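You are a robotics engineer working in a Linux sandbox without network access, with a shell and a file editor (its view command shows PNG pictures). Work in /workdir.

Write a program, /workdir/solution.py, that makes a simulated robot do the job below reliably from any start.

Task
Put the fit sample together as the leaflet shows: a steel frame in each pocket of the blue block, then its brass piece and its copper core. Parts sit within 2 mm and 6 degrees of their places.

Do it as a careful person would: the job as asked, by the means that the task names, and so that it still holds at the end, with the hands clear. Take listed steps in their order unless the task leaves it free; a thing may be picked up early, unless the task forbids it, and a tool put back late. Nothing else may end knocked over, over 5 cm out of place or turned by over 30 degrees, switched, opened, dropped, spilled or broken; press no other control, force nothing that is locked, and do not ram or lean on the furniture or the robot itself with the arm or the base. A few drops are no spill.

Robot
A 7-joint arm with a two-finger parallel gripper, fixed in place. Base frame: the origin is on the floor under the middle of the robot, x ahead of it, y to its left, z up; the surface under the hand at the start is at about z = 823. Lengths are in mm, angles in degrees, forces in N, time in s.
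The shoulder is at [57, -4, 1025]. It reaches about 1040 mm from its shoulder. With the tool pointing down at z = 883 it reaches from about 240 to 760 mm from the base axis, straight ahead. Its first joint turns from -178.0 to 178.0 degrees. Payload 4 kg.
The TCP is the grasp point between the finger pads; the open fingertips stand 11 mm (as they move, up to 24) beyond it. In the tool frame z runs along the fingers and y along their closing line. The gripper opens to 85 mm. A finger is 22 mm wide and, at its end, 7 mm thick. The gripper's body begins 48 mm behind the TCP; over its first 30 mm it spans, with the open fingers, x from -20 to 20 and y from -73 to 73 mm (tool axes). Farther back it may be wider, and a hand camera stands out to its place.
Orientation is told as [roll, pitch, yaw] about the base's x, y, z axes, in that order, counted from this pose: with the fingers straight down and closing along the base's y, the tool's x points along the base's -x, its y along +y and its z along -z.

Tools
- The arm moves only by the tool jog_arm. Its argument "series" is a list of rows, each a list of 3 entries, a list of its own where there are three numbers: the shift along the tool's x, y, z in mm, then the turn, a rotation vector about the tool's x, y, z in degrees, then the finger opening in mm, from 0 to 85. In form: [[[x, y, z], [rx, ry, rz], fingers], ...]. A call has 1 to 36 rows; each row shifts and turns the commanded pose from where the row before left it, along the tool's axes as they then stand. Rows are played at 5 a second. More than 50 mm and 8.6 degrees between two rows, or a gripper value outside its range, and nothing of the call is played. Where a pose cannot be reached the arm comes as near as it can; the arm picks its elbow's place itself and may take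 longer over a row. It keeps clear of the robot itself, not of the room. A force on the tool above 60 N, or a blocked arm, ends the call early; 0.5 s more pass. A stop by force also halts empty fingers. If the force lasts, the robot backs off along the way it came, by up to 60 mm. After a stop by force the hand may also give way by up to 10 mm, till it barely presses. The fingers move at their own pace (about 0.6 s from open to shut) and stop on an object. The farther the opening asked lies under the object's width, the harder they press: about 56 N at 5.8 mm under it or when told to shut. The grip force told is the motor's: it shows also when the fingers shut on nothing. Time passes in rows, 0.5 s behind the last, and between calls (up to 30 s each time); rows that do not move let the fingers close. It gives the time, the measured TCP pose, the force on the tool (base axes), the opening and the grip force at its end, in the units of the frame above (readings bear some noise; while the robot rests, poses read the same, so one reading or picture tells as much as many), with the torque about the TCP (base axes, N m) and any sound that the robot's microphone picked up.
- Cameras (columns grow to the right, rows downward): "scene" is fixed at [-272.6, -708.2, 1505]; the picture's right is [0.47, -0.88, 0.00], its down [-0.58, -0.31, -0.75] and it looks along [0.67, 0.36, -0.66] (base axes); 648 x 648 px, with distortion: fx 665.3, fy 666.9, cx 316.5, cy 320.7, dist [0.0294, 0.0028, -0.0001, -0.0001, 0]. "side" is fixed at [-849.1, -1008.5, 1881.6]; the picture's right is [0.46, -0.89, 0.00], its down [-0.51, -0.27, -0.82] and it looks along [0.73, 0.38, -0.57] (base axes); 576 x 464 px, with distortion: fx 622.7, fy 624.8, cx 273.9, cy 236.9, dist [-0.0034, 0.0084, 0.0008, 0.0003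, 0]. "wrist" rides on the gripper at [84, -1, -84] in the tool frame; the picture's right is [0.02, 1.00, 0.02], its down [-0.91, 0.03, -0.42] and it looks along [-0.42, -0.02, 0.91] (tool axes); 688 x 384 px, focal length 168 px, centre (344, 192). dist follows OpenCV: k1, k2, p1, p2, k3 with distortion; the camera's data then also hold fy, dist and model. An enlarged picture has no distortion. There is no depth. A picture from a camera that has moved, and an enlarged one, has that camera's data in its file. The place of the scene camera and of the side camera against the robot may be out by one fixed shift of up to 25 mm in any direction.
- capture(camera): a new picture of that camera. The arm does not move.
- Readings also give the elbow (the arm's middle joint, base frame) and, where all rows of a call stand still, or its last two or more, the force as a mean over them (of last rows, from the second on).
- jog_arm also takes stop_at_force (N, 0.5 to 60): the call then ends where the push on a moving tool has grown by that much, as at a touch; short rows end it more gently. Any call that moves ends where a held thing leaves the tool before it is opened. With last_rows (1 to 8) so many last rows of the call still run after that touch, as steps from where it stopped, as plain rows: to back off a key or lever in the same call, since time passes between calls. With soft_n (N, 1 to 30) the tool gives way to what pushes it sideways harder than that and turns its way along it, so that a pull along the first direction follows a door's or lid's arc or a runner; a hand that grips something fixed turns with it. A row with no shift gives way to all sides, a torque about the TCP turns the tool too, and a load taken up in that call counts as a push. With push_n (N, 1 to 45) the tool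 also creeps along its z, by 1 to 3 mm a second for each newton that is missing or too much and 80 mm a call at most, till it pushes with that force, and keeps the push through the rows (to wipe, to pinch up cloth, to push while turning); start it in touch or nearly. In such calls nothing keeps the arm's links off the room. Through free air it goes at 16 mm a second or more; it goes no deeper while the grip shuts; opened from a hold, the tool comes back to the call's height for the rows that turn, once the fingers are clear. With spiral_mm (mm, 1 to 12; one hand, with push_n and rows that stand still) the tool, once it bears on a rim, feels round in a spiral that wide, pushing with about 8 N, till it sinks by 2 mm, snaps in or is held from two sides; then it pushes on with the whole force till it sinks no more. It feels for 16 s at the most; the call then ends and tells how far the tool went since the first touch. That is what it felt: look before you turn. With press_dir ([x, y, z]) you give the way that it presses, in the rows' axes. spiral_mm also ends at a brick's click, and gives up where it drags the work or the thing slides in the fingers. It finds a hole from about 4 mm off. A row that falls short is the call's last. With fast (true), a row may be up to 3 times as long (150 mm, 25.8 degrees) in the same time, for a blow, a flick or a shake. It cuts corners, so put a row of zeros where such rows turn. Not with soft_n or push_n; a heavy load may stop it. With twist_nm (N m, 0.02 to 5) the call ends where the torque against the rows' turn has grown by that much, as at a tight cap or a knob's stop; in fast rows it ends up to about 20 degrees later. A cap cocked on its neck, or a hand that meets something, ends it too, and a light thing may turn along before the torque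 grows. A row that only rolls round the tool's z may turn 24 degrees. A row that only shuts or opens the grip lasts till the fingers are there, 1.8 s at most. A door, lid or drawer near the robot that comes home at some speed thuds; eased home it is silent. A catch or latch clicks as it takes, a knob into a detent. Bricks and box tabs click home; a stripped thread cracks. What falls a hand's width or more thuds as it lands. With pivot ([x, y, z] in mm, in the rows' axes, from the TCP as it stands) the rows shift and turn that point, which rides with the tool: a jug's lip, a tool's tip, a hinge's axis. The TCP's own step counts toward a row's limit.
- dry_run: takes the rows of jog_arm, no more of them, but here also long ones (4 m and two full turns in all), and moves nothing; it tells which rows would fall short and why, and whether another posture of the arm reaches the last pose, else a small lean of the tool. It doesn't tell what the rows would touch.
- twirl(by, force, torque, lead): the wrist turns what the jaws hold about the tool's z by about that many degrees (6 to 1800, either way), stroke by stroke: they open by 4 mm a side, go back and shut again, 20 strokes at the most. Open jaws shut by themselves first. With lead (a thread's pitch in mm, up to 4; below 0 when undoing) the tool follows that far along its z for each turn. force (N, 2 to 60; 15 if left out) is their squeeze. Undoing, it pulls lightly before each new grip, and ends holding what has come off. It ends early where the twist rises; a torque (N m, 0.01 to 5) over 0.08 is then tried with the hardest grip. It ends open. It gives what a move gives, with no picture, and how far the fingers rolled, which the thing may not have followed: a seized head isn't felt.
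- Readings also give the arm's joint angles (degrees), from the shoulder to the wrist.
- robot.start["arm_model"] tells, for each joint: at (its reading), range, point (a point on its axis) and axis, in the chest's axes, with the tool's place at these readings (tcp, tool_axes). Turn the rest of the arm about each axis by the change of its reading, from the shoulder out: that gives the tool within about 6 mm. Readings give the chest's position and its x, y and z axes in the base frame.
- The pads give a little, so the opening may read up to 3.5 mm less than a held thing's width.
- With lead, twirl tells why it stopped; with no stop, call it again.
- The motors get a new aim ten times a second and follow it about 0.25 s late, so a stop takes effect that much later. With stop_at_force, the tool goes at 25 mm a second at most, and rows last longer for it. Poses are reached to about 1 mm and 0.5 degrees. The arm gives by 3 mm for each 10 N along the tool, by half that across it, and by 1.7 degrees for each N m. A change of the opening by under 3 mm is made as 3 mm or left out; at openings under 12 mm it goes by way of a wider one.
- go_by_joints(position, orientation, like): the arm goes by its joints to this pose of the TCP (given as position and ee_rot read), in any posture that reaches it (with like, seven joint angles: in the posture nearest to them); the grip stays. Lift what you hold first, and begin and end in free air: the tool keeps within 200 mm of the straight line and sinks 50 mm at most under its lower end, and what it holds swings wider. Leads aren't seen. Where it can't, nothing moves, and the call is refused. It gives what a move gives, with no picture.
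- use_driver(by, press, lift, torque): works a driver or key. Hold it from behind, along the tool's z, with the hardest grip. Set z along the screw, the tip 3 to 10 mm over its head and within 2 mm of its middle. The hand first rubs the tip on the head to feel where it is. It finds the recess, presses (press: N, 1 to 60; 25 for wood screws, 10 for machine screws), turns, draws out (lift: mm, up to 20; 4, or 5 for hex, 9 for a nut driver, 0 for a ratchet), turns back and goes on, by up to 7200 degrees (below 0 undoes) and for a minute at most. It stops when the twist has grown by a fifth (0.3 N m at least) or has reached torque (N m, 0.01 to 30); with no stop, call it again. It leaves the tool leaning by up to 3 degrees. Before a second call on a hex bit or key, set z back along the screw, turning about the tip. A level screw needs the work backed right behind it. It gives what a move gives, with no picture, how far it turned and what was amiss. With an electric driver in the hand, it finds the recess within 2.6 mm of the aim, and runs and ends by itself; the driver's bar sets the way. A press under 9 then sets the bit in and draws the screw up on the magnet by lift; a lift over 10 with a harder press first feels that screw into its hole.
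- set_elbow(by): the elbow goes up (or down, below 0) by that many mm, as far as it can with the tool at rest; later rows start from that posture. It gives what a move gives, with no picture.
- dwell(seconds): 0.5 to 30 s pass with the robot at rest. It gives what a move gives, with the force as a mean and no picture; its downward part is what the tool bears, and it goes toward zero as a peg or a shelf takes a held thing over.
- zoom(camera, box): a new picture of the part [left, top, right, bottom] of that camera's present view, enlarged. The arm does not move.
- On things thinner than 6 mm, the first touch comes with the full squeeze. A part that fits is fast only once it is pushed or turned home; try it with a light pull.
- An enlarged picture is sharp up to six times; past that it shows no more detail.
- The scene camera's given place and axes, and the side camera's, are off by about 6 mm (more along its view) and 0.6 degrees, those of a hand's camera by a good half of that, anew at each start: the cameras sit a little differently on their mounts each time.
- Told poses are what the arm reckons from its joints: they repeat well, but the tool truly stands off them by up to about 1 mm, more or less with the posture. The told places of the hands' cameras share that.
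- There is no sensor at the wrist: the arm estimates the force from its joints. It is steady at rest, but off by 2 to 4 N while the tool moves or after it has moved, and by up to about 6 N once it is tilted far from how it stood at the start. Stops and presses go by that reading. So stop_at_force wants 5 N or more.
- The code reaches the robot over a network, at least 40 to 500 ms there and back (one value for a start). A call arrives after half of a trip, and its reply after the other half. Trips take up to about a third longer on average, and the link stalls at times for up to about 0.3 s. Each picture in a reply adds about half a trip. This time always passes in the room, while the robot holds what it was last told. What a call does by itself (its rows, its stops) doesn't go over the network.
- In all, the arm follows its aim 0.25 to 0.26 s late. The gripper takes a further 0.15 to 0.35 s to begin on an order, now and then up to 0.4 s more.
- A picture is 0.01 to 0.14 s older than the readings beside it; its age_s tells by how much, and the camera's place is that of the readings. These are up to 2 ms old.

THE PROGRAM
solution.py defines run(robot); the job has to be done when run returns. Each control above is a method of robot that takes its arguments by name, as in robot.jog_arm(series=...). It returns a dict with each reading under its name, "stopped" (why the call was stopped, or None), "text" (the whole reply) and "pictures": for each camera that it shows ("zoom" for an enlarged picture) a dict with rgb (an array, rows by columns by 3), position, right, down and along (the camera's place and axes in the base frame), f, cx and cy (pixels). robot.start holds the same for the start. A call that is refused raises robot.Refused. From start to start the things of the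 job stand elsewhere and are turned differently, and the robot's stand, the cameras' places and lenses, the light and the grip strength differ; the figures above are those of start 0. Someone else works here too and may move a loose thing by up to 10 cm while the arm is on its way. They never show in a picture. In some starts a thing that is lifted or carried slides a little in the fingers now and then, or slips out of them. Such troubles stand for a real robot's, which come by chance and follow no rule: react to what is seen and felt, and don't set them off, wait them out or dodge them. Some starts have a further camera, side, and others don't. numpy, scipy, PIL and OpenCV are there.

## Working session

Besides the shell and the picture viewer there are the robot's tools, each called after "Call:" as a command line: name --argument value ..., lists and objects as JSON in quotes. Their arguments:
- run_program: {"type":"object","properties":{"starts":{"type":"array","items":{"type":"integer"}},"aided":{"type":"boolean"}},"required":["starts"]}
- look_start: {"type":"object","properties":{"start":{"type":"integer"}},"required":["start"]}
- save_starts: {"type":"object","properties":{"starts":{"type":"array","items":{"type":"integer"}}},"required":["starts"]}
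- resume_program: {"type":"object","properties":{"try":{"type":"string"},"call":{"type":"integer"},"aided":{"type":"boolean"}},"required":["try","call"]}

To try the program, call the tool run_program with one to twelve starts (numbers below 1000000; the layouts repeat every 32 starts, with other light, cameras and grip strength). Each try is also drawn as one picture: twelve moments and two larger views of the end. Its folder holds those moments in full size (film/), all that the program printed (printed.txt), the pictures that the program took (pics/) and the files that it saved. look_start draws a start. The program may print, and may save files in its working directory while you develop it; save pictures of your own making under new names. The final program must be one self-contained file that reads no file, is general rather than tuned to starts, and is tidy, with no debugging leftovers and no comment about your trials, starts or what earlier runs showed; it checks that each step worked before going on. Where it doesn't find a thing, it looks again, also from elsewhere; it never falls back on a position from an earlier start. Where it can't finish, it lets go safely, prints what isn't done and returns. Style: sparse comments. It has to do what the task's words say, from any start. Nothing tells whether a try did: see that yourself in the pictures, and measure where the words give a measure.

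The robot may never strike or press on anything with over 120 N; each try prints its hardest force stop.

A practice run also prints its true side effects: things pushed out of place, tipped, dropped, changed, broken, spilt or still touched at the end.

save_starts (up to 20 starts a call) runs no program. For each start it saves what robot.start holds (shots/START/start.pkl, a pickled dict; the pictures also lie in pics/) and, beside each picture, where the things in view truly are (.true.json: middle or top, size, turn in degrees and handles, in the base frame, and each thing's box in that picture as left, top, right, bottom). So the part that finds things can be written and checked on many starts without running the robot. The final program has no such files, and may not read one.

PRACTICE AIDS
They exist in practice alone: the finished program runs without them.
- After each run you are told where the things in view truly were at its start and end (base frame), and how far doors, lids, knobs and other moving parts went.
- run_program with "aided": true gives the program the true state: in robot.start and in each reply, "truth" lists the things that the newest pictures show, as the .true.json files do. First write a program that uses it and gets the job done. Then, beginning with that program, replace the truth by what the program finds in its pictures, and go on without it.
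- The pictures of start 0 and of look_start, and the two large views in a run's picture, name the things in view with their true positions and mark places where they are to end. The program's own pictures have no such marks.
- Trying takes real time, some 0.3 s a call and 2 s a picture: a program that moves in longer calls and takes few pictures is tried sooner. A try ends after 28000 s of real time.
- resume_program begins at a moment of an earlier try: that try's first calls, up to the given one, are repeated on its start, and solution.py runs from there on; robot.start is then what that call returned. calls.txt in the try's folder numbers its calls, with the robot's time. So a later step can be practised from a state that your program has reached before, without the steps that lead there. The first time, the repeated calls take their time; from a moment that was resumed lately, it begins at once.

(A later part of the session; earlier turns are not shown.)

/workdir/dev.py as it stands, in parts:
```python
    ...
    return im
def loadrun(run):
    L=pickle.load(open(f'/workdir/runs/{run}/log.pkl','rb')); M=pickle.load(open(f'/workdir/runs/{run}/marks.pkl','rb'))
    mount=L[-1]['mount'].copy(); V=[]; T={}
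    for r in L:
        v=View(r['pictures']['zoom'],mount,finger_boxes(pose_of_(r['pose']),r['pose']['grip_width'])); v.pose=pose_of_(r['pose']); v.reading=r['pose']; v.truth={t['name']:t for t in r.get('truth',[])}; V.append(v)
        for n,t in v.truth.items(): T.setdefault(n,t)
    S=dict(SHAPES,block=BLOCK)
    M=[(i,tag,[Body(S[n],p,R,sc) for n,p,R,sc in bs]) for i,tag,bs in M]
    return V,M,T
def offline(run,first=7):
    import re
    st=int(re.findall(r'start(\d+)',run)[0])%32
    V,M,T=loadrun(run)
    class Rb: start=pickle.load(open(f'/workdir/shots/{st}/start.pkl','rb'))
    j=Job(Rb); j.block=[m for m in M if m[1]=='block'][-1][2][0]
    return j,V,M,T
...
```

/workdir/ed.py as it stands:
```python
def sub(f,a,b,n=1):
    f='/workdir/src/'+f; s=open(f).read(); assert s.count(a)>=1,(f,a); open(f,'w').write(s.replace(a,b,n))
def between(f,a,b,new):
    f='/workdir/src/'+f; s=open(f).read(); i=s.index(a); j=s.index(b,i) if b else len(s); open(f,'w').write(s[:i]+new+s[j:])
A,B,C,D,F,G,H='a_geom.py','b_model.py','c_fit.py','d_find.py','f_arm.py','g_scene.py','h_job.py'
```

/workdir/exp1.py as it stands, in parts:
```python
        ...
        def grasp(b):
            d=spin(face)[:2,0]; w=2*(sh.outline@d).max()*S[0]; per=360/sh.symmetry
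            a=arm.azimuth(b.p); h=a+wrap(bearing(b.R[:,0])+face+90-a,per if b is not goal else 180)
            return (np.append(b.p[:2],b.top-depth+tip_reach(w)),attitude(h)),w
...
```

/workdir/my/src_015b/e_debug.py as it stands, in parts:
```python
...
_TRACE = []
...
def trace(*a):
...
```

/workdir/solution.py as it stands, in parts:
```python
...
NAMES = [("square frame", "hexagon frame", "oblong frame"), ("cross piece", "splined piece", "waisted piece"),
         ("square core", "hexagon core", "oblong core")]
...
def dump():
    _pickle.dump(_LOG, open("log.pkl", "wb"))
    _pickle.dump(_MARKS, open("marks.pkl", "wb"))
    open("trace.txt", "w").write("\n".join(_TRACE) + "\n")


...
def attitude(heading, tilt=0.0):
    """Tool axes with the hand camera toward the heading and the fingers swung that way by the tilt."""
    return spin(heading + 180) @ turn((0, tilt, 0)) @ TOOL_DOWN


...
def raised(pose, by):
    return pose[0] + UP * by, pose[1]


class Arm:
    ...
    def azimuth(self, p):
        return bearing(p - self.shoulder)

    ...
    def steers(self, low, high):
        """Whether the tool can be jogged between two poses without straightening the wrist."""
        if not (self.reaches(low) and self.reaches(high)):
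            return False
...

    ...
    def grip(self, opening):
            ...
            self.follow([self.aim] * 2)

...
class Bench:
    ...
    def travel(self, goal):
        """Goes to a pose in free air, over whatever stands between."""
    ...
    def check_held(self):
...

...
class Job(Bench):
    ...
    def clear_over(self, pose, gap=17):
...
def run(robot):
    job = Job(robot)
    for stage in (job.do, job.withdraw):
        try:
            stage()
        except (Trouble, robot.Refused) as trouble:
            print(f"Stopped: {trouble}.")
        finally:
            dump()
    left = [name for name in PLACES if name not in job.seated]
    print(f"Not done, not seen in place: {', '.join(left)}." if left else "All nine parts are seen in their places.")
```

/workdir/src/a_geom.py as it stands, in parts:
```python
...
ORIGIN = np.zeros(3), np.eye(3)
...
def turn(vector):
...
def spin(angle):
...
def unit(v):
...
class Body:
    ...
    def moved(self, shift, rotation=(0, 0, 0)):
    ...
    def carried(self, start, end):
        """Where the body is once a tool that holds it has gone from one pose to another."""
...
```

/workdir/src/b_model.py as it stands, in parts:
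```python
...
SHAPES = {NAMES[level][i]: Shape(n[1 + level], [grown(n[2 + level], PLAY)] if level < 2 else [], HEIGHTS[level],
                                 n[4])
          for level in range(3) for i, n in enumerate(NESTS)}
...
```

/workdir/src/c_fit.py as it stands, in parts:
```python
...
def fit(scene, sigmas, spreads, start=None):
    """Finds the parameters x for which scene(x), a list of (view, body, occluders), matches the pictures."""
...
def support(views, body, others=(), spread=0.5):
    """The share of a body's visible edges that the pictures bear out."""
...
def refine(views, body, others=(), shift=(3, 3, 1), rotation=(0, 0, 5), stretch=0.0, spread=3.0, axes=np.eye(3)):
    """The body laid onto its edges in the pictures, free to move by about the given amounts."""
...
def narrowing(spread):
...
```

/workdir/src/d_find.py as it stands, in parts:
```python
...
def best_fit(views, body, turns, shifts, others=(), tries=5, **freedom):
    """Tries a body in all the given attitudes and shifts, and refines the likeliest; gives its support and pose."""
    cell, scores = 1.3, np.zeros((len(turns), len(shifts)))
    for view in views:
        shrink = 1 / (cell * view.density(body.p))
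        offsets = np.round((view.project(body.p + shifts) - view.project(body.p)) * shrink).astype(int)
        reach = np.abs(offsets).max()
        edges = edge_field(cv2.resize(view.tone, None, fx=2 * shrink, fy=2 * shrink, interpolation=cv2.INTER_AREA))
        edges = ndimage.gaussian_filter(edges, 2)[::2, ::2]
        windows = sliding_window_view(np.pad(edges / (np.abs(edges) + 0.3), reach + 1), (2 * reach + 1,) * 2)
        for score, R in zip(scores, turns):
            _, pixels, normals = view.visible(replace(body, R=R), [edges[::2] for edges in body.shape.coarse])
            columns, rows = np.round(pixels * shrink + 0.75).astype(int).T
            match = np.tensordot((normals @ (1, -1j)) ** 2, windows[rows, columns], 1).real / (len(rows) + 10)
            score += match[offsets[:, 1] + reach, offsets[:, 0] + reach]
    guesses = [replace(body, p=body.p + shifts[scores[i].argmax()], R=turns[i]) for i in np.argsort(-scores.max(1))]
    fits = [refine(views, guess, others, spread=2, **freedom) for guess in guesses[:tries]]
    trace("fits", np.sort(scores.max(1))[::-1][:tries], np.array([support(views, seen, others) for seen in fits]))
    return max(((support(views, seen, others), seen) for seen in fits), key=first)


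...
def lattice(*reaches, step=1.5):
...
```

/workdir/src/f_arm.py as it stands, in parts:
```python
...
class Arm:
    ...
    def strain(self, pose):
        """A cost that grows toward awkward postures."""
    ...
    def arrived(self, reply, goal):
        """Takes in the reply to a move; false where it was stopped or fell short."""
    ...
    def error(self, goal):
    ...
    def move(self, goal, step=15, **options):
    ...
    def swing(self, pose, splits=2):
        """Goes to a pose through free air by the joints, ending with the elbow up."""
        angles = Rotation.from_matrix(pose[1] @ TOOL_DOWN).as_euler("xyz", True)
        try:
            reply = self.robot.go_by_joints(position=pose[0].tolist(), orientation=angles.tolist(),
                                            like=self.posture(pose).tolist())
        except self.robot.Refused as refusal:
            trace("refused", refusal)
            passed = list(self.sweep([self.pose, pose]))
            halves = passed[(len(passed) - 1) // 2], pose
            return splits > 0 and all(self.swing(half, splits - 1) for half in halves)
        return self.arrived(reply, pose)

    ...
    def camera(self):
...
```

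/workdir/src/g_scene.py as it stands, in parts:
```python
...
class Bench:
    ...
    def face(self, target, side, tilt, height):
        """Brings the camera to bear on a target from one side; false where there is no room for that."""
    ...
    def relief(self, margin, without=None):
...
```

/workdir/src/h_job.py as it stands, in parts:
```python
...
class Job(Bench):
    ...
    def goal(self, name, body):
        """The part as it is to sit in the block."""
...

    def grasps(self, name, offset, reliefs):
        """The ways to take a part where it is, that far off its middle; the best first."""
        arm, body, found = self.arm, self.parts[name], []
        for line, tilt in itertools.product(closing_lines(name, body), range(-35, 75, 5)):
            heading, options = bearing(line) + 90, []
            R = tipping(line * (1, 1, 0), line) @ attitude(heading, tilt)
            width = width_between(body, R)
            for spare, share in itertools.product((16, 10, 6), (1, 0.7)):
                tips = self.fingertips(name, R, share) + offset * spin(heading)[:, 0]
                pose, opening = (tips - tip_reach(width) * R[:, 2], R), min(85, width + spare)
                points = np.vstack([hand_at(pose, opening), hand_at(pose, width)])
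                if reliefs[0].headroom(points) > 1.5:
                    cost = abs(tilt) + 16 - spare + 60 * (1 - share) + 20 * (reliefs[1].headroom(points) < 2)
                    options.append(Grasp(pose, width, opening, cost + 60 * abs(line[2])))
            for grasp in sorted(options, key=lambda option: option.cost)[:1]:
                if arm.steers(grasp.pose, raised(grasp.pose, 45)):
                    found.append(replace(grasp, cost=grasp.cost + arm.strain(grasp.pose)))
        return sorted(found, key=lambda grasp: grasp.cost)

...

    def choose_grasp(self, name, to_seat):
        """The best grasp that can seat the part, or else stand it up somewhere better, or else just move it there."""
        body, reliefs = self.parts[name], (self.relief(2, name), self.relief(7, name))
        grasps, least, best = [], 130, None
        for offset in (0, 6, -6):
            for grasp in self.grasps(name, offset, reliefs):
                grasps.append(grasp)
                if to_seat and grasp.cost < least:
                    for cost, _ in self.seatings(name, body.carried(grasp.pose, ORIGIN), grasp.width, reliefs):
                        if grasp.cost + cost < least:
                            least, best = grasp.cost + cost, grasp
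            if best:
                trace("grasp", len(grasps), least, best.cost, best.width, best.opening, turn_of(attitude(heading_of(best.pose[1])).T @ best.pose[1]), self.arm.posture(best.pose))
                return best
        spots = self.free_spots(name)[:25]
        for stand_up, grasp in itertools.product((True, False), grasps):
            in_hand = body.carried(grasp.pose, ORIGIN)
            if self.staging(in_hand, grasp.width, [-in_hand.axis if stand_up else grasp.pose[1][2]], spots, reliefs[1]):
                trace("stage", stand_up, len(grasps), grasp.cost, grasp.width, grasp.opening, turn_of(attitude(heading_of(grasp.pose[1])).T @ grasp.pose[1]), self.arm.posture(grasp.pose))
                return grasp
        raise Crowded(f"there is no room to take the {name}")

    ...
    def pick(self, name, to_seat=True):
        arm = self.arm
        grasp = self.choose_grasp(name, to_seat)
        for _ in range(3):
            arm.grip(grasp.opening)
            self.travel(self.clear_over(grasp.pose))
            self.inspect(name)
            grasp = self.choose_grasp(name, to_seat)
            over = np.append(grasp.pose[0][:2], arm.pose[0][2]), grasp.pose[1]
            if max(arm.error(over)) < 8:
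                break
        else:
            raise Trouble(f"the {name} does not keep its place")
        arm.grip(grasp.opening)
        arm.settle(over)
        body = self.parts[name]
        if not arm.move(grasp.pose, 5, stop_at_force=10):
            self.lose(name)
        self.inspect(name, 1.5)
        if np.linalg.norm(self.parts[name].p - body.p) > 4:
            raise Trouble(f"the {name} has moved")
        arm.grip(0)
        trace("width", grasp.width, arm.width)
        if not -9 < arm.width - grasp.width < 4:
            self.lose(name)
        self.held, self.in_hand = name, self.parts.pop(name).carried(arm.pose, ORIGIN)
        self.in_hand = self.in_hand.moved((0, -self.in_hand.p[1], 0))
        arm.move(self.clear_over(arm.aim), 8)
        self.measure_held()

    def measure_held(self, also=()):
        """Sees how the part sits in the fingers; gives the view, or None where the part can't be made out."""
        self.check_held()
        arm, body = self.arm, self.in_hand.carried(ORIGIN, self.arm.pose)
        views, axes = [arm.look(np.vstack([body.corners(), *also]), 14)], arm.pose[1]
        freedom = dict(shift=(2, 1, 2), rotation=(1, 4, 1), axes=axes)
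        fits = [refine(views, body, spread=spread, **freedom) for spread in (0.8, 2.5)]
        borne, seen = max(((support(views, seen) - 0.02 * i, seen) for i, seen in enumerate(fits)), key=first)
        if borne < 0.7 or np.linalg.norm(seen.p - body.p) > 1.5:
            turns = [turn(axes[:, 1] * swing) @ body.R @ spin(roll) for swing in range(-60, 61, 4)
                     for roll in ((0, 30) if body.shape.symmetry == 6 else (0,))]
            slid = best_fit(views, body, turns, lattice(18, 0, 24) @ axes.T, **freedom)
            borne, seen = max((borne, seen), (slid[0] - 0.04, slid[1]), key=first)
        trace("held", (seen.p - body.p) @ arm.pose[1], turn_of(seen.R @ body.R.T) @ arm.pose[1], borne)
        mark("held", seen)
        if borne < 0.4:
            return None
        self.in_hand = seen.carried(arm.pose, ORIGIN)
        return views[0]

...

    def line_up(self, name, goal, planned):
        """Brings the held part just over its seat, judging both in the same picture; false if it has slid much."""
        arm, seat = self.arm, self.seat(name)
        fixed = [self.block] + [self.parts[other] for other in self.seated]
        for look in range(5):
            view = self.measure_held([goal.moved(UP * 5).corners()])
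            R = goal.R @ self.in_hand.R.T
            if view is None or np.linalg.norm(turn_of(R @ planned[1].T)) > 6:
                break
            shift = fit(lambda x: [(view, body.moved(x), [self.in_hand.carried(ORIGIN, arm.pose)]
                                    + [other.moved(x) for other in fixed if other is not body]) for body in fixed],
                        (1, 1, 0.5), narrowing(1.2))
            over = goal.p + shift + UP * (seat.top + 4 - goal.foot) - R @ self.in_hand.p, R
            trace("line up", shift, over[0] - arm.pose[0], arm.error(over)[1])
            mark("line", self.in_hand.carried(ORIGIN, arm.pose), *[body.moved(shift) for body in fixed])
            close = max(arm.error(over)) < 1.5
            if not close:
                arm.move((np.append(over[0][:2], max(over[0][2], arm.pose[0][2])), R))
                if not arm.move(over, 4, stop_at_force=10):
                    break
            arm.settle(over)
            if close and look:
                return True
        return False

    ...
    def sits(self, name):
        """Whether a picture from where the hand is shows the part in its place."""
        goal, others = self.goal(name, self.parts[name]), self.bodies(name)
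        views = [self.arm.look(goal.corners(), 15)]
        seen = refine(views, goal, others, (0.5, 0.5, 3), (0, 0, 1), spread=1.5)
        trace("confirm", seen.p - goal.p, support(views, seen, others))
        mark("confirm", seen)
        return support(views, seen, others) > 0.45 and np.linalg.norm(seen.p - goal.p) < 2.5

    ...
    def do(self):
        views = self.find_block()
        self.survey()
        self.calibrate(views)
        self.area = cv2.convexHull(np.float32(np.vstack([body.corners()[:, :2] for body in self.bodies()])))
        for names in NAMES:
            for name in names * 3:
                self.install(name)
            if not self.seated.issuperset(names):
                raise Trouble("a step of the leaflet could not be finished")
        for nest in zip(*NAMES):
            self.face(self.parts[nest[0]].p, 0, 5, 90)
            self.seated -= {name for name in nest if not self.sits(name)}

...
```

```bash
cd /workdir && python - <<'E'
from ed import *
between(H,'        if borne < 0.7 or np.linalg','        trace("held"','''        if borne < 0.65 or np.linalg.norm(seen.p - body.p) > 1.5:
            sight = unit(body.p - views[0].camera()[0])
            turns = [turn(axes[:, 1] * swing) @ body.R @ spin(roll) for swing in range(-60, 61, 5)
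                     for roll in ((0, 30) if body.shape.symmetry == 6 else (0,))]
            shifts = np.outer(lattice(24, step=1), np.cross(sight, axes[:, 1]))
            for depth in range(-12, 25, 4):
                slid = best_fit(views, body.moved(sight * depth), turns, shifts, tries=2, **freedom)
                borne, seen = max((borne, seen), (slid[0] - 0.04, slid[1]), key=first)
''')
sub(D,'''    trace("fits", np.sort(scores.max(1))[::-1][:tries], np.array([support(views, seen, others) for seen in fits]))
''','')
sub(H,'''        fixed = [self.block] + [self.parts[other] for other in self.seated]
        for look''','''        for look''')
between(H,'            shift = fit(lambda x','            over = goal.p + shift','''            shift = self.drift(view, self.in_hand.carried(ORIGIN, arm.pose))
''')
sub(H,'''    def line_up(''','''    def drift(self, view, part):
        """How far off their known places one view shows the block and the other parts in it."""
        fixed = [self.block] + [self.parts[name] for name in self.seated if SHAPES[name] is not part.shape]
        return fit(lambda x: [(view, body.moved(x), [part] + [other.moved(x) for other in fixed if other is not body])
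                              for body in fixed], (1, 1, 1), narrowing(1.2))

    def line_up(''')
between(H,'''        seen = refine(views, goal, others, (0.5''','        trace("confirm"','''        goal = goal.moved(self.drift(views[0], goal))
        seen = refine(views, goal, others, (0.1, 0.1, 3), (0, 0, 1), spread=1.5)
''')
sub(H,"self.face(self.parts[nest[0]].p, 0, 5, 90)","self.face(self.parts[nest[0]].p, 0, 45, 70)")
between(F,'            return splits > 0 and all(','        return self.arrived(reply, pose)','''            return all(self.swing(half, splits - 1) for half in halves) if splits else self.move(pose)
''')
E
cat > t10.py <<'E'
from dev import *
names={id(s):n for n,s in SHAPES.items()}
for run in sorted(glob.glob('runs/'+sys.argv[1]+'*')):
    j,V,M,T=offline(run[5:]); out=[]
    for i,tag,bs in M:
        if tag=='confirm':
            n=names[id(bs[0].shape)]; j.parts[n]=j.goal(n,bs[0]); j.arm.look=lambda *a:V[i]
            j.sits(n); j.seated.add(n); out.append(_TRACE[-1].split('[')[1].replace(']','').split()[2:])
    print(run,' '.join('%s(%s)'%tuple(o) for o in out))
E
sed -i 's/^def loadrun/TRACE=_TRACE\ndef loadrun/' dev.py; sed -i 's/_TRACE/TRACE/' t10.py; python t10.py 016
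```

```text
runs/016_start0 -0.56(0.84) -0.(0.73) -0.39(0.86) 0.03(0.75) -0.22(0.74) -0.16(0.82) 0.81(0.77) 1.4(0.73) 0.82(0.73) -0.56(0.81) 0.7(0.86) 1.62(0.72) 0.42(0.84) 0.34(0.86) 2.19(0.79) -0.82(0.82) -0.46(0.88) 0.85(0.75)
runs/016_start12 -0.16(0.79) -0.3(0.72) 0.08(0.67) 0.8(0.70) 0.31(0.77) 0.45(0.77) -0.33(0.73) -0.64(0.77) 0.39(0.80) 0.87(0.79) 0.33(0.83) -0.6(0.67) 0.22(0.78) -0.3(0.79) -1.04(0.67) -0.23(0.84) 0.84(0.81) 0.29(0.68)
runs/016_start18 1.04(0.85) 0.41(0.77) 0.48(0.84) 0.93(0.79) 0.46(0.80) 0.9(0.88) 0.92(0.78) -0.47(0.80) 0.06(0.82) 1.64(0.87) 2.04(0.86) 1.22(0.81) 1.57(0.85) 0.02(0.83) -0.47(0.67) 1.27(0.89) 1.38(0.90) 0.5(0.77)
runs/016_start22 0.52(0.81) -0.08(0.76) 0.94(0.71) 0.09(0.85) 0.3(0.78) -0.46(0.78) 0.9(0.78) 1.13(0.82) 1.11(0.80) 0.78(0.91) 0.56(0.84) 1.16(0.74) -0.13(0.87) 1.56(0.83) 2.16(0.74) 0.74(0.85) 0.88(0.81) 1.57(0.75)
runs/016_start28 -0.12(0.89) -0.23(0.90) 0.54(0.82) -0.06(0.80) -0.48(0.82) -0.19(0.88) 0.22(0.83) 0.01(0.80) 0.47(0.82) 0.27(0.84) -0.21(0.86) 0.81(0.77) 0.27(0.91) -0.54(0.81) -0.18(0.75) 0.52(0.95) -0.15(0.88) 0.93(0.79)
runs/016_start3 -0.76(0.84) -0.33(0.79) -0.71(0.85) -0.43(0.82) -0.25(0.77) -0.83(0.81) 0.24(0.74) -0.61(0.79) -0.11(0.87) -1.03(0.88) 0.09(0.88) 1.23(0.83) -0.85(0.88) -1.57(0.87) -1.43(0.68) -0.94(0.87) -0.83(0.82) -0.01(0.80)
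```

```bash
cd /workdir && cat > chaos.py <<'E'


_deliver = Job.deliver


def _chaotic(self, name):
    if not hasattr(self, "rng"):
        self.rng = np.random.default_rng(int(abs(self.block.p[0]) * 1000))
        self.victims = set(self.rng.choice(NAMES[2], 2, replace=False)) | {self.rng.choice(NAMES[1]), self.rng.choice(NAMES[0])}
    rng, arm = self.rng, self.arm
    if name in self.victims:
        self.victims.remove(name)
        for _ in range(200):
            t = min(1, rng.uniform(0, 1.25))
            p = arm.pose[0] * (1 - t) + t * self.goal(name, self.in_hand).p + rng.normal(0, 12, 3)
            p[2] = self.table
            pose = self.clear_over((p, attitude(arm.azimuth(p) + rng.uniform(-100, 100), rng.choice([0, 20, 60, 70]))), rng.uniform(10, 25))
            if arm.steers(pose, raised(pose, 80)) and pose[0][2] < self.table + 135:
                break
        self.travel(pose)
        trace("chaos", name, pose[0] - self.middle, self.in_hand.carried(ORIGIN, pose).lean)
        arm.grip(arm.width + 12)
        arm.move(raised(pose, 60))
        arm.grip(0)
        self.check_held()
    return _deliver(self, name)


Job.deliver = _chaotic
E
cat src/*.py chaos.py > solution.py
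```

```text
(no output)
```

Call:
run_program --starts '[2,15,4,7]' --aided true

```text
start 2: the program crashed; ended at 289 s after 136 calls; force stops 0; side effects: nest square frame is still touched; picture: runs/017_start2/film.png
truly, at the start (base frame, mm): square frame middle [556.0, -352.0, 627.0], turned -148.0 degrees; cross piece middle [390.0, -585.0, 632.0], turned -139.0 degrees; square core middle [359.0, -512.0, 637.0], turned 32.0 degrees; hexagon frame middle [514.0, -159.0, 627.0], turned 16.0 degrees; splined piece middle [124.0, -424.0, 632.0], turned -74.0 degrees; hexagon core middle [600.0, -62.0, 637.0], turned -27.0 degrees; oblong frame middle [273.0, -252.0, 627.0], turned 142.0 degrees; waisted piece middle [478.0, -377.0, 632.0], turned -70.0 degrees; oblong core middle [536.0, -260.0, 637.0], turned 168.0 degrees; filter carton middle [486.0, 96.0, 688.0], turned -81.0 degrees; way oil bottle middle [388.0, -55.0, 708.0], turned 106.0 degrees
truly, at the end (base frame, mm): square frame middle [430.0, -233.0, 664.0], turned 54.0 degrees; cross piece middle [390.0, -585.0, 632.0], turned -139.0 degrees; square core middle [359.0, -512.0, 637.0], turned 32.0 degrees; hexagon frame middle [514.0, -159.0, 627.0], turned 16.0 degrees; splined piece middle [124.0, -424.0, 632.0], turned -74.0 degrees; hexagon core middle [600.0, -62.0, 637.0], turned -27.0 degrees; oblong frame middle [273.0, -252.0, 627.0], turned 142.0 degrees; waisted piece middle [478.0, -377.0, 632.0], turned -70.0 degrees; oblong core middle [536.0, -260.0, 637.0], turned 168.0 degrees; way oil bottle middle [388.0, -55.0, 708.0], turned 106.0 degrees; filter carton middle [486.0, 96.0, 688.0], turned -81.0 degrees; leaflet middle [648.0, -504.0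, 731.0], turned -134.0 degrees; large round billet middle [218.0, -622.0, 683.0], turned 162.0 degrees
Traceback (most recent call last):
  File "solution.py", line 1476, in run
    stage()
    ~~~~~^^
  File "solution.py", line 1451, in do
    self.install(name)
    ~~~~~~~~~~~~^^^^^^
  File "solution.py", line 1439, in install
    self.advance(name)
    ~~~~~~~~~~~~^^^^^^
  File "solution.py", line 1430, in advance
    self.deliver(name)
    ~~~~~~~~~~~~^^^^^^
  File "solution.py", line 1508, in _chaotic
    return _deliver(self, name)
  File "solution.py", line 1294, in deliver
    if self.line_up(name, goal, pose):
       ~~~~~~~~~~~~^^^^^^^^^^^^^^^^^^
  File "solution.py", line 1322, in line_up
    mark("line", self.in_hand.carried(ORIGIN, arm.pose), *[body.moved(shift) for body in fixed])
                                                                                         ^^^^^
NameError: name 'fixed' is not defined

start 15: the program crashed; ended at 157 s after 93 calls; force stops 0; side effects: nest square frame is still touched; picture: runs/017_start15/film.png
truly, at the start (base frame, mm): square frame middle [347.0, -7.0, 693.0], turned -101.0 degrees; cross piece middle [686.0, -313.0, 698.0], turned -9.0 degrees; square core middle [533.0, -283.0, 704.0], turned 95.0 degrees; hexagon frame middle [694.0, -120.0, 693.0], turned 136.0 degrees; splined piece middle [419.0, -266.0, 698.0], turned -139.0 degrees; hexagon core middle [619.0, -344.0, 704.0], turned 146.0 degrees; oblong frame middle [359.0, -454.0, 693.0], turned -168.0 degrees; waisted piece middle [417.0, 64.0, 698.0], turned -174.0 degrees; oblong core middle [703.0, 158.0, 704.0], turned 26.0 degrees
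truly, at the end (base frame, mm): square frame middle [521.0, -39.0, 730.0], turned -98.0 degrees; cross piece middle [686.0, -313.0, 698.0], turned -9.0 degrees; square core middle [533.0, -283.0, 704.0], turned 95.0 degrees; hexagon frame middle [694.0, -120.0, 693.0], turned 136.0 degrees; splined piece middle [419.0, -266.0, 698.0], turned -139.0 degrees; hexagon core middle [619.0, -344.0, 704.0], turned 146.0 degrees; oblong frame middle [359.0, -454.0, 693.0], turned -168.0 degrees; waisted piece middle [417.0, 64.0, 698.0], turned -174.0 degrees; oblong core middle [703.0, 158.0, 704.0], turned 26.0 degrees; leaflet middle [893.0, -104.0, 796.0], turned -102.0 degrees
Traceback (most recent call last):
  File "solution.py", line 1476, in run
    stage()
    ~~~~~^^
  File "solution.py", line 1451, in do
    self.install(name)
    ~~~~~~~~~~~~^^^^^^
  File "solution.py", line 1439, in install
    self.advance(name)
    ~~~~~~~~~~~~^^^^^^
  File "solution.py", line 1430, in advance
    self.deliver(name)
    ~~~~~~~~~~~~^^^^^^
  File "solution.py", line 1508, in _chaotic
    return _deliver(self, name)
  File "solution.py", line 1294, in deliver
    if self.line_up(name, goal, pose):
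       ~~~~~~~~~~~~^^^^^^^^^^^^^^^^^^
  File "solution.py", line 1322, in line_up
    mark("line", self.in_hand.carried(ORIGIN, arm.pose), *[body.moved(shift) for body in fixed])
                                                                                         ^^^^^
NameError: name 'fixed' is not defined

start 4: the program crashed; ended at 174 s after 93 calls; force stops 0; side effects: nest square frame is still touched; picture: runs/017_start4/film.png
truly, at the start (base frame, mm): square frame middle [152.0, -782.0, 668.0], turned 137.0 degrees; cross piece middle [488.0, -371.0, 673.0], turned -125.0 degrees; square core middle [224.0, -614.0, 679.0], turned 62.0 degrees; hexagon frame middle [539.0, -539.0, 668.0], turned 58.0 degrees; splined piece middle [596.0, -187.0, 673.0], turned 99.0 degrees; hexagon core middle [393.0, -693.0, 679.0], turned -17.0 degrees; oblong frame middle [134.0, -528.0, 668.0], turned 128.0 degrees; waisted piece middle [105.0, -614.0, 673.0], turned 122.0 degrees; oblong core middle [254.0, -504.0, 679.0], turned 57.0 degrees; mixing beaker middle [291.0, -296.0, 717.0], turned -20.0 degrees
truly, at the end (base frame, mm): square frame middle [426.0, -495.0, 707.0], turned 43.0 degrees; cross piece middle [488.0, -371.0, 673.0], turned -125.0 degrees; square core middle [224.0, -614.0, 679.0], turned 62.0 degrees; hexagon frame middle [539.0, -539.0, 668.0], turned 58.0 degrees; splined piece middle [596.0, -187.0, 673.0], turned 99.0 degrees; hexagon core middle [393.0, -693.0, 679.0], turned -17.0 degrees; oblong frame middle [134.0, -528.0, 668.0], turned 128.0 degrees; waisted piece middle [105.0, -614.0, 673.0], turned 122.0 degrees; oblong core middle [254.0, -504.0, 679.0], turned 57.0 degrees; mixing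 beaker middle [291.0, -296.0, 717.0], turned -20.0 degrees; leaflet middle [566.0, -851.0, 778.0], turned -153.0 degrees
Traceback (most recent call last):
  File "solution.py", line 1476, in run
    stage()
    ~~~~~^^
  File "solution.py", line 1451, in do
    self.install(name)
    ~~~~~~~~~~~~^^^^^^
  File "solution.py", line 1439, in install
    self.advance(name)
    ~~~~~~~~~~~~^^^^^^
  File "solution.py", line 1430, in advance
    self.deliver(name)
    ~~~~~~~~~~~~^^^^^^
  File "solution.py", line 1508, in _chaotic
    return _deliver(self, name)
  File "solution.py", line 1294, in deliver
    if self.line_up(name, goal, pose):
       ~~~~~~~~~~~~^^^^^^^^^^^^^^^^^^
  File "solution.py", line 1322, in line_up
    mark("line", self.in_hand.carried(ORIGIN, arm.pose), *[body.moved(shift) for body in fixed])
                                                                                         ^^^^^
NameError: name 'fixed' is not defined

start 7: the program crashed; ended at 214 s after 100 calls; force stops 0; side effects: nest square frame is still touched; picture: runs/017_start7/film.png
truly, at the start (base frame, mm): square frame middle [402.0, -601.0, 759.0], turned -118.0 degrees; cross piece middle [536.0, -308.0, 765.0], turned 101.0 degrees; square core middle [505.0, -556.0, 771.0], turned 175.0 degrees; hexagon frame middle [342.0, -683.0, 759.0], turned 35.0 degrees; splined piece middle [479.0, -415.0, 765.0], turned -27.0 degrees; hexagon core middle [168.0, -514.0, 771.0], turned -9.0 degrees; oblong frame middle [377.0, -248.0, 759.0], turned -109.0 degrees; waisted piece middle [544.0, -221.0, 765.0], turned -59.0 degrees; oblong core middle [543.0, -161.0, 771.0], turned 30.0 degrees
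truly, at the end (base frame, mm): square frame middle [435.0, -340.0, 798.0], turned -124.0 degrees; cross piece middle [536.0, -308.0, 765.0], turned 101.0 degrees; square core middle [505.0, -556.0, 771.0], turned 175.0 degrees; hexagon frame middle [342.0, -683.0, 759.0], turned 35.0 degrees; splined piece middle [479.0, -415.0, 765.0], turned -27.0 degrees; hexagon core middle [168.0, -514.0, 771.0], turned -9.0 degrees; oblong frame middle [377.0, -248.0, 759.0], turned -109.0 degrees; waisted piece middle [544.0, -221.0, 765.0], turned -59.0 degrees; oblong core middle [543.0, -161.0, 771.0], turned 30.0 degrees; leaflet middle [641.0, -638.0, 874.0], turned -130.0 degrees
Traceback (most recent call last):
  File "solution.py", line 1476, in run
    stage()
    ~~~~~^^
  File "solution.py", line 1451, in do
    self.install(name)
    ~~~~~~~~~~~~^^^^^^
  File "solution.py", line 1439, in install
    self.advance(name)
    ~~~~~~~~~~~~^^^^^^
  File "solution.py", line 1430, in advance
    self.deliver(name)
    ~~~~~~~~~~~~^^^^^^
  File "solution.py", line 1508, in _chaotic
    return _deliver(self, name)
  File "solution.py", line 1294, in deliver
    if self.line_up(name, goal, pose):
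       ~~~~~~~~~~~~^^^^^^^^^^^^^^^^^^
  File "solution.py", line 1322, in line_up
    mark("line", self.in_hand.carried(ORIGIN, arm.pose), *[body.moved(shift) for body in fixed])
                                                                                         ^^^^^
NameError: name 'fixed' is not defined
```

```bash
cd /workdir && cat src/*.py > solution.py; python summ.py 017 | cut -c1-170
```

```text
runs/017_start2 {'inspect': 0.83, 'held': 0.82, 'confirm': 0, 'block': 0.76} confirmed 0
    124 square frame : chaos square frame [98.4  10.56 59.73] 19.95
    131 square frame : TROUBLE Trouble('the square frame is not where it should be')
    160 square frame : found square frame 0.70 (array([ 487.36, -299.82,  626.01]), 0.823662369734761, -0.35807773191618253, True)
runs/017_start4 {'inspect': 0.85, 'held': 0.79, 'confirm': 0, 'block': 0.71} confirmed 0
runs/017_start7 {'inspect': 0.84, 'held': 0.8, 'confirm': 0, 'block': 0.68} confirmed 0
    110 square frame : TROUBLE Trouble('the square frame does not keep its place')
runs/017_start15 {'inspect': 0.84, 'held': 0.77, 'confirm': 0, 'block': 0.76} confirmed 0
```

```bash
cd /workdir && python - <<'E'
from ed import *
sub(H,''', *[body.moved(shift) for body in fixed])
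            close''',''', self.block.moved(shift))
            close''')
E
cat > build.py <<'E'
import sys,glob,re,dis,builtins,types,ast
mode=sys.argv[1] if len(sys.argv)>1 else 'dev'
files=sorted(glob.glob('/workdir/src/*.py'))
if mode=='final': files=[f for f in files if 'debug' not in f]
elif mode!='dev': files.append(f'/workdir/{mode}.py')
s=''.join(open(f).read() for f in files)
if mode=='final':
    s=s.replace('        finally:\n            dump()\n','')
    s=re.sub(r'(?m)^ *(trace\(|keep\(reply|mark\(|self\.solid = ).*\n','',s)
m=types.ModuleType('sol'); sys.modules['sol']=m; code=compile(s,'solution.py','exec'); exec(code,m.__dict__)
used=set()
def walk(c):
    for i in dis.get_instructions(c):
        if i.opname.startswith('LOAD_') and isinstance(i.argval,str): used.add(i.argval)
        if i.opname=='LOAD_GLOBAL' and i.argval not in m.__dict__ and not hasattr(builtins,i.argval): print('UNDEFINED',i.argval,c.co_name)
    for k in c.co_consts:
        if isinstance(k,types.CodeType): walk(k)
walk(code)
tree=ast.parse(s)
defs={n.name for n in ast.walk(tree) if isinstance(n,(ast.FunctionDef,ast.ClassDef))}
stored={n.attr for n in ast.walk(tree) if isinstance(n,ast.Attribute) and isinstance(n.ctx,ast.Store)}|{n.id for n in ast.walk(tree) if isinstance(n,ast.Name) and isinstance(n.ctx,ast.Store)}
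for n in ast.walk(tree):
    if isinstance(n,ast.Attribute) and isinstance(n.value,ast.Name) and n.value.id in('self','arm') and n.attr not in defs|stored: print('NO ATTR',n.attr,n.lineno)
print('unused',[n for n in defs|{k for k in m.__dict__ if not k.startswith('_')} if n not in used and not n.startswith('__') and n!='run'])
if mode=='final': print('long',[i+1 for i,l in enumerate(s.splitlines()) if len(l)>120])
open('/workdir/solution.py','w').write(s); print(len(s.splitlines()),'lines')
E
python build.py chaos; sed -n '88,122p' runs/017_start7/trace.txt | grep -v "^jog\|^picture" | cut -c1-170
```

```text
unused []
1511 lines
move [ 451.21 -384.14  831.08] [0.39 0.34 0.02] 0.14 t154.0 F[0.1, 0.3, 3.6] T[-0.16, 0.07, -0.14] w85.0 g0.0 q[-43, 44, 3, 82, -3, 54, -118]  
move [ 436.78 -333.26  831.08] [-0.18 -0.44 -0.08] 0.19 t157.1 F[-1.4, 0.2, 1.6] T[-0.02, -0.21, -0.17] w85.0 g0.0 q[-30, 40, 0, 95, 27, 48, -109]  
block [ 398.44 -397.35  761.23] [0.9 0.9 1. ] [ 2.78  0.56 -5.01  0.06  0.08 -0.07] 744.68 0.68
===== square frame
grasp 46 8.02 2.66 46.31 62.31 [0. 0. 0.] [-60.51  69.1    0.    37.23   0.    73.67  31.87]
move [ 436.78 -333.26  831.08] [-0.28 -0.54 -0.08] 0.24 t160.6 F[-1.6, -0.1, 1.6] T[0.02, -0.24, -0.16] w61.9 g0.1 q[-30, 40, 0, 95, 27, 48, -109]  {'mean force': [-1.52,
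move [ 404.6 -609.1  825.9] [ 0.1  0.4 -0.2] 0.28 t168.8 F[1.0, 1.2, 1.5] T[-0.26, 0.26, -0.17] w62.3 g0.0 q[-61, 68, -1, 32, 1, 81, 31]  
move [ 402.14 -604.74  805.9 ] [-0.14 -0.16  0.5 ] 0.28 t170.1 F[0.0, 0.4, 1.9] T[-0.08, 0.05, -0.17] w61.9 g0.0 q[-61, 67, -1, 36, 1, 77, 31]  
inspect [0.83 1.67 0.98] [0.  0.  0.4] [0.89 0.89 1.01] 0.72 0.87
grasp 46 9.97 4.82 46.31 62.31 [0. 0. 0.] [-60.38  68.82   0.    37.7   -0.    73.48 -57.85]
move [ 402.97 -603.07  807.12] [ 0.13  0.17 -0.42] 0.12 t176.4 F[-0.9, 1.3, 1.9] T[-0.19, -0.09, -0.26] w61.9 g0.0 q[-60, 67, 2, 36, -2, 76, -57]  
inspect [-1.12  0.04  0.11] [0.   0.   0.04] [0.89 0.89 1.01] 0.81 0.84
grasp 46 7.81 2.69 46.31 62.31 [0. 0. 0.] [-60.46  68.69   0.    37.98  -0.    73.33  32.27]
move [ 401.85 -603.03  807.26] [-0.25  0.53 -0.16] 0.22 t182.7 F[-1.1, 0.0, 1.7] T[-0.05, -0.11, -0.21] w61.9 g0.0 q[-61, 67, -1, 37, 1, 76, 32]  
inspect [ 1.17 -0.24 -0.04] [ 0.    0.   -0.04] [0.89 0.89 1.01] 0.74 0.87
grasp 46 9.92 4.82 46.31 62.31 [0. 0. 0.] [-60.39  68.86   0.    37.6    0.    73.54 -57.84]
TROUBLE Trouble('the square frame does not keep its place')
move [ 401.6  -602.5   859.68] [-0.2  -0.2   0.22] 0.00 t185.8 F[0.9, 0.8, 1.0] T[-0.1, 0.15, -0.4] w62.3 g0.1 q[-61, 65, -1, 32, 1, 83, 32]  
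===== square frame
grasp 46 9.92 4.82 46.31 62.31 [0. 0. 0.] [-60.39  68.86   0.    37.6    0.    73.54 -57.84]
move [ 403.02 -603.27  807.17] [ 0.18 -0.13 -0.07] 0.23 t191.5 F[-0.2, 1.7, 2.4] T[-0.24, 0.12, -0.1] w61.9 g0.1 q[-60, 67, 3, 36, -3, 77, -57]  
inspect [-0.99  0.2  -0.1 ] [0.   0.   0.03] [0.89 0.89 1.01] 0.65 0.85
grasp 46 7.79 2.69 46.31 62.31 [0. 0. 0.] [-60.45  68.72   0.    37.93  -0.    73.35  32.25]
move [ 402.02 -603.07  807.15] [ 0.28 -0.33  0.05] 0.30 t197.8 F[-2.0, 1.0, 1.8] T[-0.14, -0.28, -0.24] w61.9 g0.1 q[-61, 67, -1, 36, 2, 77, 32]  
inspect [0.82 0.02 0.21] [ 0.    0.   -0.03] [0.89 0.89 1.01] 0.88 0.86
```

```bash
cd /workdir && python - <<'E'
from ed import *
sub(H,'def grasps(self, name, offset, reliefs):','def grasps(self, name, offset, reliefs, hovering):')
sub(H,'''                    found.append(replace(grasp, cost=grasp.cost + arm.strain(grasp.pose)))''','''                    change = hovering * min(25, 3 * arm.error(grasp.pose)[1])
                    found.append(replace(grasp, cost=grasp.cost + arm.strain(grasp.pose) + change))''')
sub(H,'def choose_grasp(self, name, to_seat):','def choose_grasp(self, name, to_seat, hovering=False):')
sub(H,'(self.relief(2, name), self.relief(7, name))','(self.relief(1 if hovering else 2, name), self.relief(7, name))')
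sub(H,'self.grasps(name, offset, reliefs)','self.grasps(name, offset, reliefs, hovering)')
sub(H,'''            grasp = self.choose_grasp(name, to_seat)
            over''','''            grasp = self.choose_grasp(name, to_seat, hovering=True)
            over''')
E
python build.py chaos
```

```text
unused []
1512 lines
```

Call:
run_program --starts '[2,15,4]' --aided true

```text
start 2: the program ran to its end; ended at 850 s after 478 calls; force stops 0; side effects: none; picture: runs/018_start2/film.png
truly, at the start (base frame, mm): square frame middle [556.0, -352.0, 627.0], turned -148.0 degrees; cross piece middle [390.0, -585.0, 632.0], turned -139.0 degrees; square core middle [359.0, -512.0, 637.0], turned 32.0 degrees; hexagon frame middle [514.0, -159.0, 627.0], turned 16.0 degrees; splined piece middle [124.0, -424.0, 632.0], turned -74.0 degrees; hexagon core middle [600.0, -62.0, 637.0], turned -27.0 degrees; oblong frame middle [273.0, -252.0, 627.0], turned 142.0 degrees; waisted piece middle [478.0, -377.0, 632.0], turned -70.0 degrees; oblong core middle [536.0, -260.0, 637.0], turned 168.0 degrees; filter carton middle [486.0, 96.0, 688.0], turned -81.0 degrees; way oil bottle middle [388.0, -55.0, 708.0], turned 106.0 degrees
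truly, at the end (base frame, mm): square frame middle [430.0, -233.0, 635.0], turned 144.0 degrees; cross piece middle [430.0, -234.0, 640.0], turned 144.0 degrees; square core middle [430.0, -234.0, 645.0], turned 54.0 degrees; hexagon frame middle [389.0, -288.0, 635.0], turned -6.0 degrees; splined piece middle [389.0, -288.0, 640.0], turned -6.0 degrees; hexagon core middle [389.0, -288.0, 645.0], turned -66.0 degrees; oblong frame middle [350.0, -341.0, 635.0], turned 54.0 degrees; waisted piece middle [351.0, -342.0, 640.0], turned -126.0 degrees; oblong core middle [351.0, -342.0, 645.0], turned -127.0 degrees; way oil bottle middle [388.0, -55.0, 708.0], turned 106.0 degrees; filter carton middle [486.0, 96.0, 688.0], turned -81.0 degrees; leaflet middle [648.0, -504.0, 731.0], turned -134.0 degrees; large round billet middle [218.0, -622.0, 683.0], turned 162.0 degrees
All nine parts are seen in their places.

start 15: the program ran to its end; ended at 983 s after 638 calls; force stops 0; side effects: none; picture: runs/018_start15/film.png
truly, at the start (base frame, mm): square frame middle [347.0, -7.0, 693.0], turned -101.0 degrees; cross piece middle [686.0, -313.0, 698.0], turned -9.0 degrees; square core middle [533.0, -283.0, 704.0], turned 95.0 degrees; hexagon frame middle [694.0, -120.0, 693.0], turned 136.0 degrees; splined piece middle [419.0, -266.0, 698.0], turned -139.0 degrees; hexagon core middle [619.0, -344.0, 704.0], turned 146.0 degrees; oblong frame middle [359.0, -454.0, 693.0], turned -168.0 degrees; waisted piece middle [417.0, 64.0, 698.0], turned -174.0 degrees; oblong core middle [703.0, 158.0, 704.0], turned 26.0 degrees
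truly, at the end (base frame, mm): square frame middle [521.0, -39.0, 702.0], turned -98.0 degrees; cross piece middle [522.0, -39.0, 707.0], turned 82.0 degrees; square core middle [521.0, -39.0, 713.0], turned 172.0 degrees; hexagon frame middle [512.0, -110.0, 702.0], turned 82.0 degrees; splined piece middle [512.0, -110.0, 707.0], turned 142.0 degrees; hexagon core middle [512.0, -110.0, 713.0], turned 142.0 degrees; oblong frame middle [502.0, -179.0, 702.0], turned -98.0 degrees; waisted piece middle [502.0, -180.0, 707.0], turned 82.0 degrees; oblong core middle [502.0, -179.0, 713.0], turned 82.0 degrees; leaflet middle [893.0, -104.0, 796.0], turned -102.0 degrees
All nine parts are seen in their places.

start 4: the program ran to its end; ended at 887 s after 507 calls; force stops 0; side effects: none; picture: runs/018_start4/film.png
truly, at the start (base frame, mm): square frame middle [152.0, -782.0, 668.0], turned 137.0 degrees; cross piece middle [488.0, -371.0, 673.0], turned -125.0 degrees; square core middle [224.0, -614.0, 679.0], turned 62.0 degrees; hexagon frame middle [539.0, -539.0, 668.0], turned 58.0 degrees; splined piece middle [596.0, -187.0, 673.0], turned 99.0 degrees; hexagon core middle [393.0, -693.0, 679.0], turned -17.0 degrees; oblong frame middle [134.0, -528.0, 668.0], turned 128.0 degrees; waisted piece middle [105.0, -614.0, 673.0], turned 122.0 degrees; oblong core middle [254.0, -504.0, 679.0], turned 57.0 degrees; mixing beaker middle [291.0, -296.0, 717.0], turned -20.0 degrees
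truly, at the end (base frame, mm): square frame middle [426.0, -495.0, 677.0], turned 43.0 degrees; cross piece middle [426.0, -496.0, 682.0], turned -137.0 degrees; square core middle [426.0, -495.0, 687.0], turned 43.0 degrees; hexagon frame middle [372.0, -546.0, 677.0], turned 43.0 degrees; splined piece middle [372.0, -546.0, 682.0], turned 43.0 degrees; hexagon core middle [372.0, -546.0, 687.0], turned 103.0 degrees; oblong frame middle [320.0, -596.0, 677.0], turned -137.0 degrees; waisted piece middle [320.0, -596.0, 682.0], turned -137.0 degrees; oblong core middle [320.0, -596.0, 687.0], turned 44.0 degrees; mixing beaker middle [291.0, -296.0, 717.0], turned -20.0 degrees; leaflet middle [566.0, -851.0, 778.0], turned -153.0 degrees
All nine parts are seen in their places.
```

```bash
cd /workdir && python build.py; python summ.py 018 | cut -c1-170
```

```text
unused []
1483 lines
runs/018_start2 {'inspect': 0.76, 'held': 0.73, 'confirm': 0.7, 'block': 0.76} confirmed 18
    219 oblong frame : chaos oblong frame [-43.54 -25.31  80.13] 9.74
    226 oblong frame : TROUBLE Trouble('the oblong frame is not where it should be')
    253 oblong frame : found oblong frame 0.76 (array([ 346.3 , -337.82,  645.32]), 2.0127285926626897, 18.32024239499333, True)
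    424 waisted piece : chaos waisted piece [ 64.54 -82.78  56.95] 0.17
    431 waisted piece : TROUBLE Trouble('the waisted piece is not where it should be')
    458 waisted piece : found waisted piece 0.67 (array([ 454.32, -372.56,  631.  ]), 1.2948033634780278, -0.5854359396919335, True)
    579 hexagon core : chaos hexagon core [167.38 168.01  64.96] 0.65
    586 hexagon core : TROUBLE Trouble('the hexagon core is not where it should be')
    613 hexagon core : found hexagon core 0.83 (array([ 558.24, -119.69,  636.76]), 0.12374721132464041, 0.6827933079933928, True)
    696 oblong core : chaos oblong core [102.75 -10.12  47.89] 60.15
    703 oblong core : TROUBLE Trouble('the oblong core is not where it should be')
    730 oblong core : found oblong core 0.71 (array([ 484.3 , -311.21,  628.2 ]), 89.68159370149222, 0.507377472995131, True)
runs/018_start4 {'inspect': 0.76, 'held': 0.7, 'confirm': 0.66, 'block': 0.71} confirmed 18
    218 oblong frame : chaos oblong frame [-110.84  -35.52   66.79] 0.23
    225 oblong frame : TROUBLE Trouble('the oblong frame is not where it should be')
    255 oblong frame : found oblong frame 0.71 (array([ 232.54, -542.74,  667.42]), 0.4667683110578305, -0.9667630618843077, True)
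    437 waisted piece : chaos waisted piece [-185.4   -99.48   68.35] 69.91
    444 waisted piece : TROUBLE Trouble('the waisted piece is not where it should be')
    471 waisted piece : found waisted piece 0.70 (array([ 203.47, -642.99,  673.  ]), 0.2103012006357304, -0.5957523877505082, True)
    600 hexagon core : chaos hexagon core [ 15.64 -64.93  94.12] 10.17
    607 hexagon core : TROUBLE Trouble('the hexagon core is not where it should be')
    635 hexagon core : found hexagon core 0.81 (array([ 400.67, -642.73,  664.4 ]), 89.64964998783235, -0.4891496146465215, True)
    636 hexagon core : stage True 42 62.45 19.29 35.29 [ -0. -25.  -0.] [ -67.07   66.28    0.     70.23  -28.85   23.62 -128.23]
    642 hexagon core : stage True 72 63.03 19.29 35.29 [ -0. -25.  -0.] [ -66.97   66.33    0.     70.11  -28.62   23.62 -128.65]
    657 hexagon core : refused it found no way there; nothing moved
    659 hexagon core : refused it found no way there; nothing moved
    747 oblong core : chaos oblong core [-134.66   17.16   58.51] 60.10
    754 oblong core : TROUBLE Trouble('the oblong core is not where it should be')
    782 oblong core : found oblong core 0.80 (array([ 264.44, -527.63,  663.57]), 89.55476273901482, -0.8942169712787518, True)
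    783 oblong core : stage True 105 25.82 27.52 43.52 [ -0.16 -25.     0.03] [-70.8   80.61   0.    33.41  -3.43  90.76  -7.81]
    789 oblong core : stage True 116 27.05 27.52 43.52 [  0.01 -25.    -0.  ] [-70.87  80.39   0.    33.95  -3.61  90.41  -7.77]
    805 oblong core : refused it found no way there; nothing moved
runs/018_start15 {'inspect': 0.65, 'held': 0.73, 'confirm': 0.73, 'block': 0.74} confirmed 18
    155 hexagon frame : TROUBLE Trouble('the hexagon frame is not where it should be')
    181 hexagon frame : found hexagon frame 0.71 (array([ 706.9 , -176.98,  692.55]), 0.05870054903129933, 0.2230861042894503, True)
    208 hexagon frame : chaos hexagon frame [175.89 -66.99  45.43] 4.72
    215 hexagon frame : TROUBLE Trouble('the hexagon frame is not where it should be')
    242 hexagon frame : found hexagon frame 0.73 (array([ 693.73, -175.8 ,  692.65]), 0.2180293451739047, 0.24322740344052818, True)
    420 splined piece : chaos splined piece [ -60.64 -112.98   73.95] 0.07
    427 splined piece : TROUBLE Trouble('the splined piece is not where it should be')
    454 splined piece : found splined piece 0.82 (array([ 474.19, -234.19,  699.15]), 89.94760095505734, -0.05945609850277833, True)
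    455 splined piece : stage False 8 43.14 37.17 53.17 [0. 0. 0.] [-29.46  49.5    0.   100.79  -0.    29.71 -61.67]
    461 splined piece : stage False 8 43.49 37.15 53.15 [0. 0. 0.] [-29.35  49.49   0.   100.84  -0.    29.68 -61.69]
    489 splined piece : stage True 95 25.00 37.14 53.14 [ -0. -25.  -0.] [-29.72  55.54   0.    94.17   0.03  55.29   0.03]
    498 splined piece : stage True 95 25.67 37.14 53.14 [ -0. -25.  -0.] [-29.75  55.52   0.    94.14  -0.02  55.34  -0.03]
    513 splined piece : refused it found no way there; nothing moved
    576 splined piece : move [ 512.1  -110.3   737.56] [-0.1  -0 F[-0.2, 0.7, -2.6] stopped in row 5: the force on the tool changed by as much as was asked; the commanded
    674 square core : chaos square core [ -3.81 -56.02  87.74] 59.02
    681 square core : TROUBLE Trouble('the square core is not where it should be')
    708 square core : found square core 0.81 (array([ 518.1 , -357.97,  688.95]), 89.98152674346416, 0.6083563780014174, True)
    731 square core : held [-2.28  0.23  2.12] [ 0.15 16.12 -0.1 ] 0.79
    735 square core : refused it found no way there; nothing moved
    752 square core : stage True 38 5.65 16.10 32.10 [-0.57 -5.    0.02] [-31.08  60.82   0.    72.09   0.69  52.1   -0.67]
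    762 square core : stage True 40 16.52 16.10 32.10 [-0.56 -5.    0.02] [-31.04  61.05   0.    71.5    1.09  52.42   2.81]
    777 square core : held [-4.6   0.11  4.38] [  0.22 -14.69   0.68] 0.78
    792 square core : stage True 139 20.37 16.10 32.10 [ -0.33 -20.     0.06] [-27.36  76.61   0.    36.3    0.3   87.1   -0.19]
    798 square core : stage True 143 20.80 16.10 32.10 [ -0.23 -20.     0.04] [-27.44  76.75   0.    35.94   0.29  87.3    0.12]
    828 square core : stage True 137 50.06 16.10 32.10 [ 0.05 50.    0.02] [-27.71  62.73   0.   124.28   0.33 -57.01  -0.02]
    838 square core : stage True 155 51.16 16.10 32.10 [ 0.04 50.    0.02] [-27.37  62.73   0.   124.25  -0.41 -56.98  -0.13]
    849 square core : held [-0.49  0.11  1.52] [-0.4   3.05  0.36] 0.83
    893 hexagon core : chaos hexagon core [ 115.21 -208.08   70.38] 0.65
    900 hexagon core : TROUBLE Trouble('the hexagon core is not where it should be')
    927 hexagon core : found hexagon core 0.77 (array([ 647.56, -298.03,  689.15]), 89.76541830115087, 0.7763055281401421, True)
    1024 oblong core : held [ 1.33 -0.25 -0.22] [ 0.17  3.37 -0.12] 0.80
```

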